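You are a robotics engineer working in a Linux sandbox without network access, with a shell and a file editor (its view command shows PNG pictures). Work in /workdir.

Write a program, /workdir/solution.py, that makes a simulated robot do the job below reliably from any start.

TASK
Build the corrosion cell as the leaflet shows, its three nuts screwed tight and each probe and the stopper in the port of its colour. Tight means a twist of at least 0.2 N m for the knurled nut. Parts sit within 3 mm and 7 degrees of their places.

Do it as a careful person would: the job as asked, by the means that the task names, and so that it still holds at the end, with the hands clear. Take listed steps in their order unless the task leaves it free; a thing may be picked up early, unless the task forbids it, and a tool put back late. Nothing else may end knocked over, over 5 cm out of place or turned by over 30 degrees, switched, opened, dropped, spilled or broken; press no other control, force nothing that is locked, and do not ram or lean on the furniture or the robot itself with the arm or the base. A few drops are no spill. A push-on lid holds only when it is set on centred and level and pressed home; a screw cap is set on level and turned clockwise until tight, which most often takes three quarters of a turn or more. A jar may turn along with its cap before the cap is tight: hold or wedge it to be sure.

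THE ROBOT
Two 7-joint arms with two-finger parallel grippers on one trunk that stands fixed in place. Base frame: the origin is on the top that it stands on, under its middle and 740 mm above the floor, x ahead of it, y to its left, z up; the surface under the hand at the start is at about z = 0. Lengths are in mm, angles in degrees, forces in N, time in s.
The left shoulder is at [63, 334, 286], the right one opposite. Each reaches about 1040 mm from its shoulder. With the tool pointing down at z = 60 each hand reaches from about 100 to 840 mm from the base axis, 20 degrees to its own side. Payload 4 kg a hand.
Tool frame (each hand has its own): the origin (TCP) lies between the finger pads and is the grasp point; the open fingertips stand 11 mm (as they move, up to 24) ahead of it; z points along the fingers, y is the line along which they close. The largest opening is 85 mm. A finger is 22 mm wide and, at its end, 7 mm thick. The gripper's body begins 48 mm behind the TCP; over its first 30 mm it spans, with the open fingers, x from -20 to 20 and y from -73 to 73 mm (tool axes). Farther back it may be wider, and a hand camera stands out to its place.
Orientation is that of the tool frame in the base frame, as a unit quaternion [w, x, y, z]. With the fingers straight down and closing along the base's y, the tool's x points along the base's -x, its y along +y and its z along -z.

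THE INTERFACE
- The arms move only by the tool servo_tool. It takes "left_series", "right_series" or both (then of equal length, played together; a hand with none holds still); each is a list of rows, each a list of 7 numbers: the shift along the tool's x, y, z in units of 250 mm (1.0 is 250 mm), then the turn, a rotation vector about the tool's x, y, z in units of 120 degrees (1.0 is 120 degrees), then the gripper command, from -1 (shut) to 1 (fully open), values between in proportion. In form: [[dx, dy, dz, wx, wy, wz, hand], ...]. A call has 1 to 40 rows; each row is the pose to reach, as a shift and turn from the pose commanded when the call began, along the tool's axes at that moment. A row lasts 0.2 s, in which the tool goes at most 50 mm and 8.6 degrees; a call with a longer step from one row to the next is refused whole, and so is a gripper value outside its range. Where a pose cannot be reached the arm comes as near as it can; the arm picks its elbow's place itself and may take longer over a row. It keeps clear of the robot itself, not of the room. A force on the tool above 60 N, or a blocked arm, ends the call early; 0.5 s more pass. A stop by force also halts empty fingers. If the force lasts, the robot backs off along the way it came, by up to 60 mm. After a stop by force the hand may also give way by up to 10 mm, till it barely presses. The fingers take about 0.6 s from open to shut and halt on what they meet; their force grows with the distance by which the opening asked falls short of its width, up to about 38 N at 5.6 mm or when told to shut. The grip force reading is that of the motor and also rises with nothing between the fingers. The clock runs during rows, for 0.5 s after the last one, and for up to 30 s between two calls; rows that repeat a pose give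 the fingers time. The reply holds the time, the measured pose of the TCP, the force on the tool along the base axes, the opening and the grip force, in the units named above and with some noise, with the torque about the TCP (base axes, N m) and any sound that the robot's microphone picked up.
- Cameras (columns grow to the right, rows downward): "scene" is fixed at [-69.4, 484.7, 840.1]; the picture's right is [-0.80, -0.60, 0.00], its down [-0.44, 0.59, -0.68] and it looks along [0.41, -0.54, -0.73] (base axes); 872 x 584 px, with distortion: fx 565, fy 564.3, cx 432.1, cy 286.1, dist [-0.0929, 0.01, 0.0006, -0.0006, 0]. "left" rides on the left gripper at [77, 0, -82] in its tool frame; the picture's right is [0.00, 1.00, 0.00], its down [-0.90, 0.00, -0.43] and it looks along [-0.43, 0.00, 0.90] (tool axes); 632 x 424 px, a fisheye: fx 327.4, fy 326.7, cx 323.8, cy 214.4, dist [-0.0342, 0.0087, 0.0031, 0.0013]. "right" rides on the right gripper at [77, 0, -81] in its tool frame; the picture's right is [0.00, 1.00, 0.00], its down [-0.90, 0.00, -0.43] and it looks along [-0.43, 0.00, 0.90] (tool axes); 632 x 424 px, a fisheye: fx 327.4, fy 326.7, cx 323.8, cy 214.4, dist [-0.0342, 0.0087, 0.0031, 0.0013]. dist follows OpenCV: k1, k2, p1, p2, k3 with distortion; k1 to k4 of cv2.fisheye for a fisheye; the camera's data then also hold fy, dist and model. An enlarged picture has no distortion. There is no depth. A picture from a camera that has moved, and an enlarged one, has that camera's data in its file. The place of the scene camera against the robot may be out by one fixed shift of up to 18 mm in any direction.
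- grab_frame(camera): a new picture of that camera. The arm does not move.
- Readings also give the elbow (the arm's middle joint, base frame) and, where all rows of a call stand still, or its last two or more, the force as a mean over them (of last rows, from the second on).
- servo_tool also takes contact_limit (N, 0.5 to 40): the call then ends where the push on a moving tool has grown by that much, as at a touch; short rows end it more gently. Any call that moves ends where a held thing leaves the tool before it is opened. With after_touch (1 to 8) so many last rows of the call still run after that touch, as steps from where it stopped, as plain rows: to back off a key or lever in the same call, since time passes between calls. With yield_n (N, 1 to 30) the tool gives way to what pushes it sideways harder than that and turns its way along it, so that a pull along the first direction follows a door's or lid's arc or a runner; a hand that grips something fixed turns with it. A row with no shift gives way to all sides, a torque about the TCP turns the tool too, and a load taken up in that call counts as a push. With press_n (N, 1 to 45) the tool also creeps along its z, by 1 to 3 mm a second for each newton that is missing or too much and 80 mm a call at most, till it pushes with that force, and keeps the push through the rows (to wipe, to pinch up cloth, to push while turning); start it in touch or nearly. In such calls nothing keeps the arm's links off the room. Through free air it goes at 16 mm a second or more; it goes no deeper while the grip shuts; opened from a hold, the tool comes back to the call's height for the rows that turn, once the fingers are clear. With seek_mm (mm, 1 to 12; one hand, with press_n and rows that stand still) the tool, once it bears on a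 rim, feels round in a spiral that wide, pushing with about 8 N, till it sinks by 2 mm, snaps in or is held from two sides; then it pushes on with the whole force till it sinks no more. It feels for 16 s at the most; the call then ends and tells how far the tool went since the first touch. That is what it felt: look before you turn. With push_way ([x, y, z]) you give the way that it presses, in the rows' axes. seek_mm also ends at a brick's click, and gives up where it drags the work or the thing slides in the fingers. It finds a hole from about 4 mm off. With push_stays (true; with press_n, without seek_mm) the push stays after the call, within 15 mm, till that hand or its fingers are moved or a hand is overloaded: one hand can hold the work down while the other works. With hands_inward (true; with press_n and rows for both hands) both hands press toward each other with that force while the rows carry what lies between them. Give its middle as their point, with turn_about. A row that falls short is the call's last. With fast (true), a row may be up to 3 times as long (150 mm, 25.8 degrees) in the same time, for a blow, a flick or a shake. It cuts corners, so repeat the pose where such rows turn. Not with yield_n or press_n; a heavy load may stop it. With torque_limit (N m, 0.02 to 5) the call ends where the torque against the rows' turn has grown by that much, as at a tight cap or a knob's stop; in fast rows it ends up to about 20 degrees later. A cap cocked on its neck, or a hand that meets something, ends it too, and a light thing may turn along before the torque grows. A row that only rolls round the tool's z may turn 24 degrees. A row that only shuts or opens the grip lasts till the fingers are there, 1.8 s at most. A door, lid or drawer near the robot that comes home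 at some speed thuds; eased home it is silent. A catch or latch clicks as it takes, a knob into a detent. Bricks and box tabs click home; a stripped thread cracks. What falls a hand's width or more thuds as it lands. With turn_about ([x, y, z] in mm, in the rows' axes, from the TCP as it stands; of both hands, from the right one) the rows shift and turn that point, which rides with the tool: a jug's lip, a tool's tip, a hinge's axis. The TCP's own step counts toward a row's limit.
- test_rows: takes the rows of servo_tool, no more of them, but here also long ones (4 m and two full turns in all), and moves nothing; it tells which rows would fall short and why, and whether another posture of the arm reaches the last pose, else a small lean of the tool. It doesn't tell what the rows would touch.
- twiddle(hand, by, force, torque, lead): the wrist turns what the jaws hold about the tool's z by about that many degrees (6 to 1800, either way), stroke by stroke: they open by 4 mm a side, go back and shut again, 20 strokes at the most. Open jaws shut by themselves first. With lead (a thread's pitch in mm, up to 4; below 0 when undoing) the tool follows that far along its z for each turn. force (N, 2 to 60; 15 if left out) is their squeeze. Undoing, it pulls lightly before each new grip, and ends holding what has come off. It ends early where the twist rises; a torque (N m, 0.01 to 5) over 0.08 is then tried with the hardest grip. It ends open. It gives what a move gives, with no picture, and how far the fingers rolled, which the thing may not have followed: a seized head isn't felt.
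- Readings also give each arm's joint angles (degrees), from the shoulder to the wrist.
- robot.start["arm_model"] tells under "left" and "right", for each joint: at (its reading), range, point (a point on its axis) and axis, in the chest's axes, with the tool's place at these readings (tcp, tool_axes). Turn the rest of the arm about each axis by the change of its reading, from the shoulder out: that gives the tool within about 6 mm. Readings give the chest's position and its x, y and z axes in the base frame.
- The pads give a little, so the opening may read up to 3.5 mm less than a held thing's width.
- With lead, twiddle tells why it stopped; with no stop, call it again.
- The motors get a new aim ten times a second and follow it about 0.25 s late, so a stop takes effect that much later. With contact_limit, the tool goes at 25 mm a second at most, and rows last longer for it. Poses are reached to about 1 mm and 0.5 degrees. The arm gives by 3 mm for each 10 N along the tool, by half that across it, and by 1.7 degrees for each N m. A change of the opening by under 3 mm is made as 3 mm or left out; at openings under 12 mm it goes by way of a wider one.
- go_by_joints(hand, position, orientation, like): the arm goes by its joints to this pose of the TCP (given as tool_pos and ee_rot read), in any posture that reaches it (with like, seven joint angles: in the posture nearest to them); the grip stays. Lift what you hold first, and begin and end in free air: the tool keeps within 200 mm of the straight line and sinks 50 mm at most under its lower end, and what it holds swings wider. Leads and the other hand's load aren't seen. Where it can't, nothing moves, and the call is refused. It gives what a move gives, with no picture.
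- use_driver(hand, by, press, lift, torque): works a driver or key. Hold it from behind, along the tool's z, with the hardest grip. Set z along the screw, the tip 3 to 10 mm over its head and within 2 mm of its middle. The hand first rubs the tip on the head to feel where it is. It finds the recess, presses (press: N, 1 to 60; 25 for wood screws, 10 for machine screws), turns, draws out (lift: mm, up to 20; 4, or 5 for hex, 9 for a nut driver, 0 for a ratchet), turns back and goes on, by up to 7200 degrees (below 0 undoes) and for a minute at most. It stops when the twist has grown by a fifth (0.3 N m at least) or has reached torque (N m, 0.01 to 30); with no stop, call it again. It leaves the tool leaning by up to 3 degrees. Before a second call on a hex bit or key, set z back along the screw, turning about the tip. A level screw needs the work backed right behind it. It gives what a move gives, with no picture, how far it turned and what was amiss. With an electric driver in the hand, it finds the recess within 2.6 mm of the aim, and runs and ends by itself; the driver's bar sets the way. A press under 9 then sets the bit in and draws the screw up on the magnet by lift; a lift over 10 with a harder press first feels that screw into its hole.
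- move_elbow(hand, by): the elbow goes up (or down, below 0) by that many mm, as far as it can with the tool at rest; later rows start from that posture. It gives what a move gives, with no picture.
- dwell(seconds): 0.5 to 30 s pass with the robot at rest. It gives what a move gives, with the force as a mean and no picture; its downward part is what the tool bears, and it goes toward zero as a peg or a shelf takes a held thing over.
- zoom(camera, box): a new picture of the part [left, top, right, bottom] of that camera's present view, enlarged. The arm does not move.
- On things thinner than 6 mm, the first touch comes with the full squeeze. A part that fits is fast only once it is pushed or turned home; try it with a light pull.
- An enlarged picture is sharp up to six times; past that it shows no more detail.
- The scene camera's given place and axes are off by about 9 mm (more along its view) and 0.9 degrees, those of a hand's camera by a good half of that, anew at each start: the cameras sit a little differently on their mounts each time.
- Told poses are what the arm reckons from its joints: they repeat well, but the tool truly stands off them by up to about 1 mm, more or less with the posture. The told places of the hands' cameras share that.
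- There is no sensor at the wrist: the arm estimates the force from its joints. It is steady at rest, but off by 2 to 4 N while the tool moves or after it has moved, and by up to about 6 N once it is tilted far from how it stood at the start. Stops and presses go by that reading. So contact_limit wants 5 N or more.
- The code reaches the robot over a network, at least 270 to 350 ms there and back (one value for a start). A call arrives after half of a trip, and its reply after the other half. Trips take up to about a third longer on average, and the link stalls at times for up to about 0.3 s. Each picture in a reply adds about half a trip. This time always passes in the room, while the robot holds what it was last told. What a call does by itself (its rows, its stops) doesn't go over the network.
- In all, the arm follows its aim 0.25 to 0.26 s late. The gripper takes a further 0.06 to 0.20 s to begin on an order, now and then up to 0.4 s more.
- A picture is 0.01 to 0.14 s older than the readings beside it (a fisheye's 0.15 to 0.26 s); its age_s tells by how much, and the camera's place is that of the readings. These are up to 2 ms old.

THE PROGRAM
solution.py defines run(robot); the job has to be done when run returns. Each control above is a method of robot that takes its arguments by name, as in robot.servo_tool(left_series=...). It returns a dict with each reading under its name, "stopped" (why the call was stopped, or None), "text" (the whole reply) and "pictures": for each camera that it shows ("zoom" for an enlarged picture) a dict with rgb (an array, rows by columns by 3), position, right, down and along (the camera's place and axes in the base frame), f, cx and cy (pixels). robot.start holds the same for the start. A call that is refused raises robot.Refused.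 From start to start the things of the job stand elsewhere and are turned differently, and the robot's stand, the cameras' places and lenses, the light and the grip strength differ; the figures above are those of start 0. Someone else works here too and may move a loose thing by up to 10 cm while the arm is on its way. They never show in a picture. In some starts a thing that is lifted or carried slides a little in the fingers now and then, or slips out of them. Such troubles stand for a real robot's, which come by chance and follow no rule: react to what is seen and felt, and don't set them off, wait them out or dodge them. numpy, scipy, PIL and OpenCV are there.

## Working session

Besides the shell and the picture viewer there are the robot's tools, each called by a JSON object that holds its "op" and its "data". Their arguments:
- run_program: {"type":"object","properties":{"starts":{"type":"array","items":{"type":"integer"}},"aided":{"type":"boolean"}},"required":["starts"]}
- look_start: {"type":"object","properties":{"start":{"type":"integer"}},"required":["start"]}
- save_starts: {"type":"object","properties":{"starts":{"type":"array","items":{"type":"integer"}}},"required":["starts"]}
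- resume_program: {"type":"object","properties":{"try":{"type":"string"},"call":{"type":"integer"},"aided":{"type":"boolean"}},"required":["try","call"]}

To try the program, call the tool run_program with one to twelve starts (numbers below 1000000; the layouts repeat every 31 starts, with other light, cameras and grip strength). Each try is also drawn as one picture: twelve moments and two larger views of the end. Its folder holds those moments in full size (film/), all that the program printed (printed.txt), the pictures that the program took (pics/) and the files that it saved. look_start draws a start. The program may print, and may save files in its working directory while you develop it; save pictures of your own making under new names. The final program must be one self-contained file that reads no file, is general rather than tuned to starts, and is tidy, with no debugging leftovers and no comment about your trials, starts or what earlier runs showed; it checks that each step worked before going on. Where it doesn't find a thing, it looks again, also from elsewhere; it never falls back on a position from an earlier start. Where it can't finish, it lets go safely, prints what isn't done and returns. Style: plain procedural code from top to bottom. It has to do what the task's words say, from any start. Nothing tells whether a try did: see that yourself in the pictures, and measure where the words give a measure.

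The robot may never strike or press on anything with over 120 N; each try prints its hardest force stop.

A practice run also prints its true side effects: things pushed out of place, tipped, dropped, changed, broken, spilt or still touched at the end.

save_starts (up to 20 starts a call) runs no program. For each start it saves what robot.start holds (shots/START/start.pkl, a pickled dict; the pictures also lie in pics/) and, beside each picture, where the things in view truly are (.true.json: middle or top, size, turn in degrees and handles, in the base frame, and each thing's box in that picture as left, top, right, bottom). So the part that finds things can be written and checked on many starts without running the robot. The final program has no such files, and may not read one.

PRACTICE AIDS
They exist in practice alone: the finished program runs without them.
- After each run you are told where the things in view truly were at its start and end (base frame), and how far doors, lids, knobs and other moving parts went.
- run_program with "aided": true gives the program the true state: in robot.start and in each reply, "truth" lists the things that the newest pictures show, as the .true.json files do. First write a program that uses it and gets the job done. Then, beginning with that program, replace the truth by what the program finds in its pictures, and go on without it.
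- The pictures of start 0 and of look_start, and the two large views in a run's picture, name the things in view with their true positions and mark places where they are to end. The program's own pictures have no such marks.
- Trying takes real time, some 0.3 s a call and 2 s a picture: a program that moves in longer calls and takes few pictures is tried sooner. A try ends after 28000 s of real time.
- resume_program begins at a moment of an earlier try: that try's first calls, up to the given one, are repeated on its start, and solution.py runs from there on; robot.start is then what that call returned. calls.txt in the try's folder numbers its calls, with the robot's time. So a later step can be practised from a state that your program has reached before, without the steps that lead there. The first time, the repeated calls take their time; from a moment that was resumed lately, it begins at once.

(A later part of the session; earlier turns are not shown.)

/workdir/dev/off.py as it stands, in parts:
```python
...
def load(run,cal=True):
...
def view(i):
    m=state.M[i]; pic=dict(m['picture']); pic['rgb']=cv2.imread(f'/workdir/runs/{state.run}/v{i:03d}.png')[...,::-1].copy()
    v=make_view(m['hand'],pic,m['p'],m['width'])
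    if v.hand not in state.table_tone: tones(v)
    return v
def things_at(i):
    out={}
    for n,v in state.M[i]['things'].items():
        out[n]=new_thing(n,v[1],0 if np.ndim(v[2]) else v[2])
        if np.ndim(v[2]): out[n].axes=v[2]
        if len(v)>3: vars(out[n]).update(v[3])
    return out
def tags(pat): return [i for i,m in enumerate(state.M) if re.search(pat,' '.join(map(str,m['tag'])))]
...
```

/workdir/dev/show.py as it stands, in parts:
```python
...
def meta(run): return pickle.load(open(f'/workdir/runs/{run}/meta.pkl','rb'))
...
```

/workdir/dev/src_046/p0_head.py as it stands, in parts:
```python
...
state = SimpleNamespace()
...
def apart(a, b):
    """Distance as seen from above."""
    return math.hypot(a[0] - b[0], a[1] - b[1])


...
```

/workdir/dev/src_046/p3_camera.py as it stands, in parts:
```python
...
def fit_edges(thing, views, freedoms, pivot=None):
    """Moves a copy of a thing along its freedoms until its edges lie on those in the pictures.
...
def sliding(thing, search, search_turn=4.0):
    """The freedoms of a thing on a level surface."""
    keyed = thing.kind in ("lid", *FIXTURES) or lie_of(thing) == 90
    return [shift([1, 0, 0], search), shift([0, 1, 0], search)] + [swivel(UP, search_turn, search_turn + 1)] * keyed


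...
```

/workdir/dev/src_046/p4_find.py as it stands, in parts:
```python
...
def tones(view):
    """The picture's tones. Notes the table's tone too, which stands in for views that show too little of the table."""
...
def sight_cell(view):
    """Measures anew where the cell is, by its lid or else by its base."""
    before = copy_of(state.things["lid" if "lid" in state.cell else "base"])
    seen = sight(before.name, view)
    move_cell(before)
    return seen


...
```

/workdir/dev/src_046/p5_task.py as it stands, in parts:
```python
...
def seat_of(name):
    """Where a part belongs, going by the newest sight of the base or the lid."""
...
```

```bash
cd /workdir; python3 - <<'E'
import pickle
M=pickle.load(open('runs/047_start255/meta.pkl','rb')); last=None
for i,m in enumerate(M):
    c=[(t['centre'],t['tilt']) for t in m['truth'] or [] if 'masking' in t['name']]
    if c and c!=last: print(i,m['tag'][:3],c); last=c
E
grep "^##" runs/047_start255/log.txt | grep -v candidate | awk '$2>1000 && $2<1500' | cut -c1-170
```

```text
0 ('start',) [([291.0, 446.0, 6.0], 0)]
52 ('take', 'cap', 0) [([350.0, 457.0, 6.0], 0)]
61 ('lifted', 'cap') [([350.0, 458.0, 115.0], 0)]
70 ('lifted', 'cap') [([353.0, 395.0, 90.0], 180)]
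71 ('over', 'cap') [([429.0, -56.0, 80.0], 90)]
72 ('enter', 'cap', '(0, 0)') [([429.0, -121.0, 35.0], 90)]
73 ('after', 'cap') [([423.0, -121.0, 26.0], 90)]
76 ('lifted', 'cap') [([451.0, -121.0, 131.0], 91)]
77 ('over', 'cap') [([408.0, -121.0, 106.0], 91)]
78 ('enter', 'cap', '(0, 0)') [([430.0, -121.0, 34.0], 91)]
79 ('cal', 'left', 330) [([430.0, -122.0, 26.0], 90)]
87 ('lifted', 'cap') [([430.0, -38.0, 96.0], 90)]
88 ('over', 'cap') [([442.0, -51.0, 90.0], 0)]
89 ('enter', 'cap', '(0, 0)') [([430.0, -120.0, 16.0], 0)]
90 ('after', 'cap') [([430.0, -120.0, 6.0], 0)]
93 ('lifted', 'cap') [([430.0, -120.0, 116.0], 0)]
94 ('over', 'cap') [([340.0, 172.0, 116.0], 0)]
95 ('enter', 'cap', '(0, 0)') [([341.0, 172.0, 44.0], 0)]
96 ('after', 'cap') [([340.0, 172.0, 25.0], 0)]
100 ('cal', 'right', 330) [([333.0, 173.0, 29.0], 22)]
## 1002 929 after cap
## 1004 931 fit base [340.65, 172.51, -0.38] [-0.4, -0.06, -0.21] 154.88 0.00 0.98
## 1004 931 fit cap [339.87, 172.88, 18.83] [-0.7, 0.63, 0.0] -139.73 0.00 0.82
## 1004 931 plan tube {lean=0 tip=0.00 side=1 width=5.00 play=20.00 makeshift=False hand=right take=70.00 leave=30.00 goal={name=tube kind=tube at=[340.65, 172.51, 13.62]
## 1020 939 take tube 45
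## 1022 941 fit tube [58.6, 137.73, 0.0] [1.13, 0.29, 0.0] 0.00 0.00 0.60
## 1027 943 take tube 0
## 1028 945 fit tube [58.52, 137.68, 0.0] [-0.07, -0.05, 0.0] 0.00 0.00 0.53
## 1033 947 gripped tube
## 1036 950 lifted tube
## 1037 952 fit tube [58.56, 137.0, 109.32] [0.02, -0.2, 0.09] 0.00 0.27 0.51
## 1037 952 carry tube 4.42 220.81 0 0.00 0.00
## 1046 958 dropped tube route
## 1046 958 after tube
## 1046 958 find_again tube
## 1051 960 cal right 330 0
## 1058 964 cal right 330 70
## 1068 969 cal right 330 -70
## 1092 997 cal right 204.95 0
## 1104 1004 cal right 204.95 110
## 1122 1014 cal right 204.95 -110
## 1123 1019 found tube [247.23, 164.89, 11.96] [-0.21, -0.01, 0.98] 0.65
## 1123 1019 plan tube {lean=0 tip=0.00 side=1 width=5.00 play=20.00 makeshift=False hand=right take=90.00 leave=70.00 goal={name=tube kind=tube at=[170.0, 80.0, 0.0] axe
## 1140 1028 take tube 45
## 1142 1030 fit tube [247.2, 164.84, 11.96] [-0.03, -0.05, 0.0] -0.16 12.08 0.64
## 1146 1032 take tube 0
## 1148 1034 fit tube [247.0, 164.56, 11.96] [-0.2, -0.28, 0.0] -0.16 12.08 0.63
## 1152 1037 gripped tube
## 1155 1040 lifted tube
## 1156 1042 fit tube [233.79, 164.48, 130.37] [0.2, -0.21, -1.29] 0.01 0.94 0.26
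## 1156 1042 carry tube 4.32 216.08 0 0.00 0.00
## 1162 1047 over tube
## 1163 1049 fit tube [171.0, 80.53, 110.41] [0.08, -0.33, 0.48] -20.10 0.23 0.36
## 1169 1054 enter tube (0, 0)
## 1170 1056 fit tube [169.85, 79.18, 9.73] [0.05, -0.15, -0.07] -20.10 0.23 0.42
## 1173 1058 touch tube [0.54, 0.69, 1.17]
## 1177 1060 after tube
## 1178 1062 fit tube [170.05, 80.49, 0.0] [-0.49, -0.2, 0.0] -20.10 0.00 0.57
## 1178 1062 plan tube {lean=0 tip=0.00 side=1 width=5.00 play=20.00 makeshift=False hand=right take=70.00 leave=30.00 goal={name=tube kind=tube at=[340.65, 172.51, 13.62
## 1185 1066 take tube 45
## 1187 1067 fit tube [170.39, 80.42, 0.0] [0.34, -0.07, 0.0] -20.10 0.00 0.56
## 1192 1069 take tube 0
## 1193 1071 fit tube [170.28, 80.5, 0.0] [-0.1, 0.08, 0.0] -20.10 0.00 0.43
## 1198 1074 gripped tube
## 1201 1076 lifted tube
## 1202 1078 fit tube [170.72, 79.31, 109.46] [0.08, -0.2, 0.09] -20.10 0.29 0.60
## 1202 1079 carry tube 4.41 220.61 0 0.00 0.00
## 1208 1084 over tube
## 1209 1086 fit tube [340.6, 172.11, 106.7] [0.08, -0.04, -2.99] -60.25 0.13 0.59
## 1209 1086 fit base [340.6, 172.78, -0.03] [-0.05, 0.27, 0.35] 154.97 0.00 0.93
## 1214 1090 enter tube (0, 0)
## 1215 1092 fit tube [340.44, 172.79, 35.55] [0.04, -0.02, 0.05] -60.25 0.13 0.68
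## 1215 1092 fit base [340.65, 172.68, 0.04] [0.05, -0.1, 0.07] 154.99 0.00 0.97
## 1219 1095 touch tube [0.25, 0.17, 0.01]
## 1223 1098 after tube
## 1224 1099 fit base [340.79, 172.83, -0.03] [0.14, 0.15, -0.07] 154.98 0.00 0.96
## 1224 1099 fit tube [341.19, 172.96, 14.04] [0.3, 0.11, 0.0] -60.24 0.00 0.57
## 1224 1099 plan lid {lean=0 tip=0.00 side=1 width=27.30 play=20.00 makeshift=False hand=left take=-60.00 leave=41.85 goal={name=lid kind=lid at=[340.79, 172.83, 93.97] 
## 1226 1100 study base
## 1241 1109 fit base [340.91, 172.75, -0.22] [0.12, -0.07, -0.19] 154.86 0.00 0.94
## 1255 1116 take lid 45
## 1257 1117 fit lid [529.46, 445.37, 0.33] [0.55, -0.2, 0.33] 53.11 0.00 0.99
## 1261 1120 take lid 0
## 1263 1121 fit lid [529.55, 445.46, 0.29] [0.1, 0.08, -0.04] 53.11 0.00 0.98
## 1268 1125 gripped lid
## 1270 1128 lifted lid
## 1272 1130 fit lid [530.0, 445.27, 109.27] [0.54, -0.07, -0.12] 53.16 0.25 0.87
## 1272 1130 carry lid 4.19 209.30 0 0.00 0.00
## 1281 1138 dropped lid route
## 1281 1138 after lid
## 1281 1138 find_again lid
## 1286 1140 cal left 330 0
## 1293 1144 cal left 330 70
## 1304 1150 cal left 330 -70
## 1323 1171 cal left 206.11 0
## 1335 1177 cal left 206.11 110
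## 1352 1185 cal left 206.11 -110
## 1354 1190 found lid [432.02, 302.79, 7.26] [0.04, 0.08, 1.0] 0.96
## 1354 1191 plan lid {lean=10 tip=0.00 side=1 width=27.30 play=20.00 makeshift=False hand=left take=0.00 leave=-80.00 goal={name=lid kind=lid at=[130.0, 120.0, 0.0] axes
## 1368 1197 take lid 45
## 1370 1198 fit lid [432.48, 302.81, 7.89] [0.45, 0.02, 0.64] 95.08 5.03 0.98
## 1374 1200 take lid 0
## 1376 1201 fit lid [432.63, 302.82, 7.59] [0.15, 0.01, -0.3] 95.14 5.03 0.96
## 1381 1204 gripped lid
## 1383 1206 lifted lid
## 1385 1209 fit lid [451.15, 305.05, 114.61] [0.32, -0.15, -0.82] 93.50 2.17 0.88
## 1385 1209 carry lid 4.30 214.86 0 0.00 0.00
## 1393 1215 over lid
## 1394 1217 fit lid [129.93, 102.91, 107.22] [0.27, -0.13, -0.75] 11.08 1.20 0.86
## 1400 1221 enter lid (0, 0)
## 1401 1223 fit lid [130.53, 120.1, 9.83] [-0.04, 0.0, -0.02] 11.13 0.23 0.86
## 1404 1226 touch lid [0.95, 0.03, 0.03]
## 1408 1228 after lid
## 1409 1230 fit lid [130.46, 119.77, 0.28] [-0.49, -0.27, 0.28] 10.99 0.00 0.99
## 1409 1230 plan lid {lean=0 tip=0.00 side=1 width=27.30 play=20.00 makeshift=False hand=right take=10.00 leave=153.87 goal={name=lid kind=lid at=[340.91, 172.75, 93.78]
## 1411 1231 study base
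## 1426 1239 fit base [340.5, 173.12, -0.18] [-0.41, 0.37, 0.04] 154.98 0.00 0.97
## 1441 1246 take lid 45
## 1443 1248 fit lid [130.59, 121.04, 0.32] [0.13, 1.27, 0.04] 11.07 0.00 0.99
## 1448 1250 take lid 0
## 1449 1252 fit lid [130.92, 120.74, 0.31] [0.33, -0.3, -0.01] 11.09 0.00 0.99
## 1454 1255 gripped lid
## 1456 1258 lifted lid
## 1458 1260 fit lid [130.62, 120.39, 110.48] [0.08, 0.11, -0.13] 11.05 0.22 0.94
## 1458 1260 carry lid 4.18 208.84 0 164.26 164.26
## 1473 1272 over lid
## 1475 1274 fit lid [340.65, 172.97, 170.59] [0.07, 0.12, 0.02] 155.05 0.17 0.94
## 1478 1276 enter lid (0, 0)
## 1479 1278 fit lid [340.56, 173.36, 130.6] [0.01, -0.0, 0.01] 155.04 0.19 0.94
## 1484 1284 touch lid [-0.14, 0.04, 0.28]
## 1488 1287 after lid
## 1489 1288 fit lid [340.66, 173.26, 94.37] [0.3, 0.1, 0.55] 154.93 0.00 0.96
## 1489 1288 plan first nut {lean=0 tip=0.00 side=1 width=26.50 play=20.00 makeshift=False hand=left take=-70.00 leave=-40.00 goal={name=first nut kind=nut at=[311.63, 11
```

```bash
cd /workdir/dev && cat > /tmp/q.py <<'E'
import sys,glob; sys.path.insert(0,'/workdir/dev')
exec(open('/workdir/dev/off.py').read())
exec(open('/workdir/src/p5_task.py').read())
out={'cap':[],'tube':[]}
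for d in sorted(glob.glob('/workdir/runs/0[24][0567]_start*')):
    run=d.split('/')[-1]
    if not os.path.exists(d+'/meta.pkl') or run<'021': continue
    M=load(run); st=tags('^study')
    if not st: continue
    state.things=things_at(tags('^take')[0])
    for i in tags('survey')[:6]: tones(view(i))
    for i in st[:2]:
        state.things=things_at(i); state.cell=['base','disc','cap','tube']
        if apart(state.things['tube'].at,state.things['base'].at)>5: continue
        v=view(i); sight_cell(v)
        for n in ('cap','tube'):
            f=fit_edges(state.things[n],[v],sliding(state.things[n],8,2)); out[n].append((round(f.support,2),round(float(np.linalg.norm(f.at-seat_of(n).at)),1),run))
for n,o in out.items(): print(n,len(o),sorted(o)[:6],sorted(o,key=lambda x:-x[1])[:5])
E
OMP_NUM_THREADS=1 timeout 550 python3 /tmp/q.py
```

```text
cap 65 [(0.62, 7.8, '047_start255'), (0.67, 1.0, '025_start696'), (0.69, 8.1, '047_start255'), (0.77, 1.5, '025_start159'), (0.82, 0.8, '047_start266'), (0.84, 0.3, '040_start192')] [(0.98, 410.4, '026_start161'), (0.98, 368.8, '026_start668'), (0.98, 367.7, '026_start668'), (0.97, 207.8, '026_start75'), (0.69, 8.1, '047_start255')]
tube 65 [(0.5, 1.0, '046_start217'), (0.51, 0.7, '025_start159'), (0.53, 0.3, '025_start625'), (0.54, 0.2, '046_start222'), (0.54, 0.6, '026_start161'), (0.55, 0.3, '026_start75')] [(0.63, 1.2, '047_start266'), (0.62, 1.1, '025_start669'), (0.71, 1.1, '040_start201'), (0.6, 1.0, '040_start191'), (0.68, 1.0, '040_start201')]
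```

```bash
cd /workdir && for r in "251 second" "266 first"; do set -- $r; echo "=== $r"; awk "/dropped $2 nut/{p=1} p&&/(failed|dropped (second|third) nut)/&&!/dropped $2/{print;exit} p" runs/047_start$1/log.txt | grep -v "^   view\|^## [0-9]* [0-9]* \(candidate\|cal\|survey\|carry\)" | grep "^##\|truth\|stopped\|REFUSED\|left the" | sed 's/ axes=.*cost/ cost/; s/goal={name=[a-z ]* kind=nut//' | cut -c1-170 | head -75; done
```

```text
=== 251 second
## 1645 1449 dropped second nut route
## 1645 1449 after second nut
## 1645 1449 find_again second nut
## 1793 1545 found second nut [232.18, -141.25, 16.0] [0.0, -0.0, -1.0] 0.74
## 1793 1565 plan second nut {lean=40 tip=-90.00 side=1 width=26.50 play=20.00 makeshift=False hand=right take=110.00 leave=180.00  at=[318.0, -20.0, 12.9] cost=102.44}
## 1820 1577 take second nut 45
   truth 162 [([232.0, -141.0, 8.0], 3.0, 180, [0.0, 16.0])]
## 1822 1579 fit second nut [232.69, -141.57, 16.0] [0.51, -0.32, 0.0] 180.00 180.00 0.77
## 1826 1581 take second nut 0
   truth 163 [([232.0, -141.0, 8.0], 3.0, 180, [0.0, 16.0])]
## 1828 1583 fit second nut [232.62, -141.8, 16.0] [-0.07, -0.23, 0.0] 180.00 180.00 0.69
## 1833 1586 gripped second nut
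## 1835 1588 lifted second nut
   truth 164 [([208.0, -74.0, 93.0], 3.0, 180, [85.0, 101.0])]
## 1837 1590 fit second nut [208.79, -75.65, 100.71] [0.1, 0.06, 0.25] -179.84 179.82 0.62
## 1851 1604 over second nut
   truth 165 [([384.0, -21.0, 77.0], 90.0, 90, [60.0, 93.0])]
## 1852 1606 fit second nut [392.79, -20.8, 75.77] [0.03, -0.01, 0.62] -89.90 90.02 0.65
## 1858 1610 enter second nut (0, 0)
   truth 166 [([309.0, -20.0, 24.0], 90.0, 90, [8.0, 41.0])]
## 1859 1613 fit second nut [318.16, -20.14, 23.06] [-0.03, -0.04, -0.11] -89.90 90.02 0.55
## 1862 1615 touch second nut [-0.02, -0.14, -0.66]
## 1866 1617 after second nut
   truth 167 [([309.0, -20.0, 14.0], 90.0, 90, [-3.0, 30.0])]
## 1868 1619 fit second nut [317.44, -20.22, 12.9] [-0.54, -0.08, 0.0] -89.70 90.00 0.73
## 1868 1620 plan second nut {lean=35 tip=-90.00 side=1 width=26.50 play=20.00 makeshift=False hand=right take=-179.70 leave=150.00  at=[410.0, 140.0, 0.0] cost=80.48}
## 1877 1625 take second nut 45
   truth 168 [([309.0, -20.0, 14.0], 90.0, 90, [-3.0, 30.0])]
## 1879 1627 fit second nut [318.81, -19.69, 12.9] [1.38, 0.53, 0.0] -88.98 90.00 0.82
## 1884 1629 take second nut 0
   truth 169 [([309.0, -20.0, 14.0], 90.0, 90, [-3.0, 30.0])]
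## 1885 1630 fit second nut [319.42, -19.33, 12.9] [0.61, 0.36, 0.0] -89.06 90.00 0.61
## 1891 1633 gripped second nut
## 1894 1636 lifted second nut
   truth 170 [([245.0, -20.0, 103.0], 90.0, 90, [86.0, 120.0])]
## 1895 1638 fit second nut [255.21, -20.0, 102.81] [-0.01, -0.06, 0.05] -89.77 90.36 0.47
## 1904 1646 over second nut
   truth 171 [([487.0, 96.0, 72.0], 83.0, 1, [64.0, 81.0])]
## 1906 1648 fit second nut [487.89, 95.18, 65.74] [-0.03, 0.0, 2.65] -100.41 0.09 0.84
## 1911 1653 enter second nut (0, 0)
   truth 172 [([408.0, 140.0, 16.0], 82.0, 1, [8.0, 25.0])]
## 1913 1656 fit second nut [409.6, 139.9, 9.56] [0.07, 0.06, 0.0] -100.25 0.06 0.85
   811 servo r [422.8, 132.1, 23.9] F [1.1, -2.1, -2.5] Tz -0.43 w 26.5 36.6 j [18, 83, -38, 45, -11, 84, 120] {'contact_limit': 8} ["stopped in row 7 (right hand): the f
## 1916 1658 touch second nut [-0.5, -0.2, 1.36]
## 1920 1660 after second nut
   truth 173 [([408.0, 140.0, 8.0], 83.0, 0, [0.0, 16.0])]
## 1921 1662 fit second nut [409.16, 139.9, 0.0] [-0.34, 0.11, 0.0] -100.25 0.00 0.82
## 1921 1662 plan second nut {lean=0 tip=0.00 side=1 width=26.50 play=20.00 makeshift=False hand=left take=-30.00 leave=-70.00  at=[252.98, -182.1, 110.83] cost=5.29}
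## 1938 1670 take second nut 45
   truth 174 [([408.0, 140.0, 8.0], 83.0, 0, [0.0, 16.0])]
## 1940 1672 fit second nut [408.45, 140.36, 0.0] [-0.71, 0.46, 0.0] -100.25 0.00 0.96
## 1945 1674 take second nut 0
   truth 175 [([408.0, 140.0, 8.0], 83.0, 0, [0.0, 16.0])]
## 1946 1675 fit second nut [408.39, 140.27, 0.0] [-0.06, -0.09, 0.0] -100.25 0.00 0.73
## 1951 1678 gripped second nut
## 1954 1680 lifted second nut
   truth 176 [([408.0, 140.0, 118.0], 83.0, 0, [110.0, 126.0])]
## 1955 1682 fit second nut [407.87, 140.14, 110.01] [-0.02, -0.14, -0.19] -99.77 0.25 0.90
   832 servo l [408.1, 140.3, 198.9] F [-1.1, 1.2, 0.1] Tz -0.15 w 0.0 30.0 j [26, 19, -2, 105, 1, 56, 1]  ['heard: thud', 'stopped in row 4 (left hand): the held thing l
## 1958 1684 after second nut
## 1958 1684 find_again second nut
## 2026 1732 found second nut [440.19, 151.64, 16.0] [0.0, -0.0, -1.0] 0.79
## 2026 1736 plan second nut {lean=-55 tip=90.00 side=1 width=26.50 play=20.00 makeshift=False hand=right take=140.00 leave=180.00  at=[302.0, -20.0, 12.9] cost=79.76}
   863 servo r [528.8, 78.7, 100.8] F [1.1, -1.5, -2.1] Tz -0.39 w 46.8 0.1 j [16, 77, -21, 34, -26, 95, 118]  ['the right forearm leant on something, up to 8 N', 'stops 
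## 2049 1746 take second nut 45
   truth 183 [([440.0, 152.0, 8.0], 136.0, 180, [0.0, 16.0])]
## 2051 1748 fit second nut [440.76, 151.24, 16.0] [0.57, -0.4, 0.0] 180.00 180.00 0.70
   867 servo r [508.5, 111.4, 88.6] F [1.9, -1.1, -1.2] Tz -0.46 w 46.8 0.1 j [17, 75, -23, 42, -27, 86, 121] {'contact_limit': 12} ['the right forearm leant on something
## 2057 1755 plan second nut {lean=-50 tip=90.00 side=1 width=26.50 play=20.00 makeshift=False hand=right take=110.00 leave=315.00  at=[315.66, -25.66, 12.9] cost=66.67}
## 2069 1761 take second nut 45
   truth 184 [([440.0, 152.0, 8.0], 136.0, 180, [0.0, 16.0])]
## 2070 1762 fit second nut [440.24, 150.87, 16.0] [-0.52, -0.37, 0.0] 180.00 180.00 0.65
## 2075 1765 take second nut 0
   truth 185 [([440.0, 152.0, 8.0], 136.0, 180, [0.0, 16.0])]
## 2076 1766 fit second nut [440.89, 149.56, 0.0] [0.65, -1.31, -16.0] -0.00 0.00 0.79
=== 266 first
## 1070 986 dropped first nut route
## 1070 986 after first nut
## 1070 986 find_again first nut
## 1516 1310 found first nut [493.82, -183.99, 12.9] [-0.32, -0.95, 0.0] 0.59
## 1516 1314 plan first nut {lean=10 tip=0.00 side=1 width=26.50 play=20.00 makeshift=False hand=left take=71.48 leave=225.00  at=[184.34, -5.66, 12.9] cost=26.68}
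## 1548 1329 take first nut 45
   truth 149 [([492.0, -192.0, 14.0], 159.0, 90, [-4.0, 31.0])]
## 1549 1331 fit first nut [494.17, -185.2, 12.9] [0.35, -1.21, 0.0] -68.02 90.00 0.66
## 1554 1333 take first nut 0
   truth 150 [([492.0, -192.0, 14.0], 159.0, 90, [-4.0, 31.0])]
## 1555 1335 fit first nut [494.37, -185.69, 12.9] [0.2, -0.49, 0.0] -68.17 90.00 0.51
## 1560 1337 gripped first nut
## 1562 1340 lifted first nut
   truth 151 [([498.0, -174.0, 121.0], 161.0, 90, [103.0, 139.0])]
## 1564 1342 fit first nut [500.73, -167.54, 121.19] [0.25, 0.01, 0.58] 70.66 90.00 0.49
## 1576 1353 over first nut
   truth 152 [([177.0, -13.0, 108.0], -46.0, 90, [90.0, 126.0])]
## 1577 1355 fit first nut [171.52, -17.45, 108.33] [-0.12, 0.01, -0.1] 78.18 89.78 0.55
   674 servo l [185.4, -4.1, 90.3] F [0.9, 2.9, 2.5] Tz 0.03 w 0.0 23.5 j [44, 39, -48, 115, 45, 54, 16] {'contact_limit': 12} ['stopped in row 6 (left hand): the held th
## 1580 1357 enter first nut (0, 0)
   truth 153 [([198.0, 10.0, 8.0], 18.0, 180, [0.0, 16.0])]
## 1581 1359 after first nut
## 1581 1359 find_again first nut
## 1658 1410 found first nut [197.85, 9.52, 16.0] [0.0, -0.0, -1.0] 0.80
## 1658 1422 plan first nut {lean=40 tip=-90.00 side=1 width=26.50 play=20.00 makeshift=False hand=right take=70.00 leave=-0.00  at=[262.0, 80.0, 12.9] cost=117.88}
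## 1683 1434 take first nut 45
   truth 160 [([198.0, 10.0, 8.0], 18.0, 180, [0.0, 16.0])]
## 1685 1435 fit first nut [197.6, 9.21, 16.0] [-0.25, -0.31, 0.0] 180.00 180.00 0.81
## 1689 1437 take first nut 0
   truth 161 [([198.0, 10.0, 8.0], 18.0, 180, [0.0, 16.0])]
## 1691 1439 fit first nut [197.72, 8.69, 16.0] [0.13, -0.53, 0.0] 180.00 180.00 0.70
## 1696 1441 gripped first nut
## 1698 1443 lifted first nut
   truth 162 [([223.0, 77.0, 92.0], 18.0, 180, [84.0, 100.0])]
## 1700 1445 fit first nut [222.06, 75.18, 100.57] [-0.01, 0.01, 0.2] 179.63 179.82 0.71
## 1713 1455 over first nut
   truth 163 [([196.0, 80.0, 77.0], -90.0, 90, [58.0, 95.0])]
## 1715 1457 fit first nut [187.51, 80.1, 75.4] [-0.06, 0.03, 0.17] 89.88 90.09 0.68
## 1720 1460 enter first nut (0, 0)
   truth 164 [([270.0, 80.0, 24.0], -90.0, 90, [5.0, 42.0])]
## 1721 1463 fit first nut [261.88, 79.75, 22.6] [0.07, 0.05, 0.2] 89.88 90.09 0.48
## 1724 1465 touch first nut [0.24, 0.04, -0.44]
## 1728 1467 after first nut
   truth 165 [([270.0, 85.0, 14.0], -90.0, 90, [-4.0, 32.0])]
## 1729 1469 fit first nut [262.49, 85.29, 12.9] [0.25, 5.25, 0.0] 89.65 90.00 0.73
## 1729 1472 plan first nut {lean=0 tip=0.00 side=1 width=26.50 play=20.00 makeshift=False hand=right take=-0.35 leave=45.00  at=[184.34, -5.66, 12.9] cost=4.84}
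## 1740 1477 take first nut 45
   truth 166 [([270.0, 85.0, 14.0], -90.0, 90, [-4.0, 32.0])]
## 1742 1479 fit first nut [261.12, 84.97, 12.9] [-1.37, -0.32, 0.0] 89.53 90.00 0.79
## 1746 1481 take first nut 0
   truth 167 [([270.0, 85.0, 14.0], -90.0, 90, [-4.0, 32.0])]
## 1748 1482 fit first nut [261.0, 85.43, 12.9] [-0.12, 0.46, 0.0] 89.61 90.00 0.71
## 1752 1485 gripped first nut
## 1755 1487 lifted first nut
   truth 168 [([270.0, 86.0, 123.0], -90.0, 90, [105.0, 141.0])]
## 1756 1489 fit first nut [260.79, 85.78, 123.11] [-0.05, -0.02, -0.07] 89.96 89.88 0.93
## 1762 1493 over first nut
   truth 169 [([191.0, 1.0, 110.0], -45.0, 90, [92.0, 128.0])]
## 1763 1494 fit first nut [184.53, -5.3, 109.72] [-0.04, -0.01, 0.04] 134.95 89.78 0.88
## 1768 1498 enter first nut (0, 0)
   truth 170 [([192.0, 1.0, 23.0], -45.0, 90, [5.0, 41.0])]
## 1769 1500 fit first nut [184.98, -5.79, 22.49] [-0.04, 0.0, -0.03] 134.95 89.78 0.84
   756 servo r [194.4, 4.4, 29.3] F [-0.8, -0.4, 1.3] Tz 0.06 w 26.8 29.6 j [62, 36, -8, 123, 13, 22, -36] {'contact_limit': 8} ["stopped in row 7 (right hand): the force
## 1772 1502 touch first nut [0.04, 0.06, 0.19]
## 1776 1504 after first nut
   truth 171 [([186.0, 6.0, 14.0], 137.0, 90, [0.0, 27.0])]
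## 1777 1506 fit first nut [179.84, -0.48, 12.9] [-4.54, 5.12, 0.0] 134.04 90.00 0.81
## 1777 1506 plan first nut {lean=40 tip=-90.00 side=1 width=26.50 play=20.00 makeshift=False hand=right take=44.04 leave=-20.00  at=[270.0, 80.0, 0.0] cost=87.23}
## 1786 1510 take first nut 45
   truth 172 [([186.0, 6.0, 14.0], 137.0, 90, [0.0, 27.0])]
## 1787 1512 fit first nut [178.82, -1.27, 12.9] [-1.02, -0.79, 0.0] 134.76 90.00 0.71
## 1792 1514 take first nut 0
   truth 173 [([186.0, 6.0, 14.0], 137.0, 90, [0.0, 27.0])]
## 1793 1515 fit first nut [177.54, -1.53, 12.9] [-1.28, -0.26, 0.0] 134.10 90.00 0.46
## 1796 1517 find_again first nut
```

```bash
cd /workdir && cat build.sh && wc -l src/*.py && diff -rq src dev/src_046; ls runs | tail -15
```

```text
#!/bin/bash
# build.sh dev | final
cd /workdir
python3 - "$1" <<'PY'
import sys,re
parts=[open('src/'+f).read().strip('\n') for f in ('p0_head.py','p1_motion.py','p2_plan.py','p3_camera.py','p4_find.py','p5_task.py')]
s='\n\n\n'.join(parts)+'\n'
if sys.argv[1]=='final': s=''.join(l for l in s.splitlines(True) if not re.match(r'\s*(note|peek)\(',l))
else: s+=open('dev/log.py').read()
open('solution.py','w').write(s)
PY
python3 -c "import ast;ast.parse(open('/workdir/solution.py').read())"; python3 -m pyflakes solution.py 2>/dev/null | head; wc -l solution.py
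  208 src/p0_head.py
  169 src/p1_motion.py
  360 src/p2_plan.py
  325 src/p3_camera.py
  410 src/p4_find.py
  439 src/p5_task.py
 1911 total
046_start230
046_start232
046_start233
047_start248
047_start250
047_start251
047_start253
047_start255
047_start258
047_start260
047_start262
047_start263
047_start265
047_start266
047_start267
```

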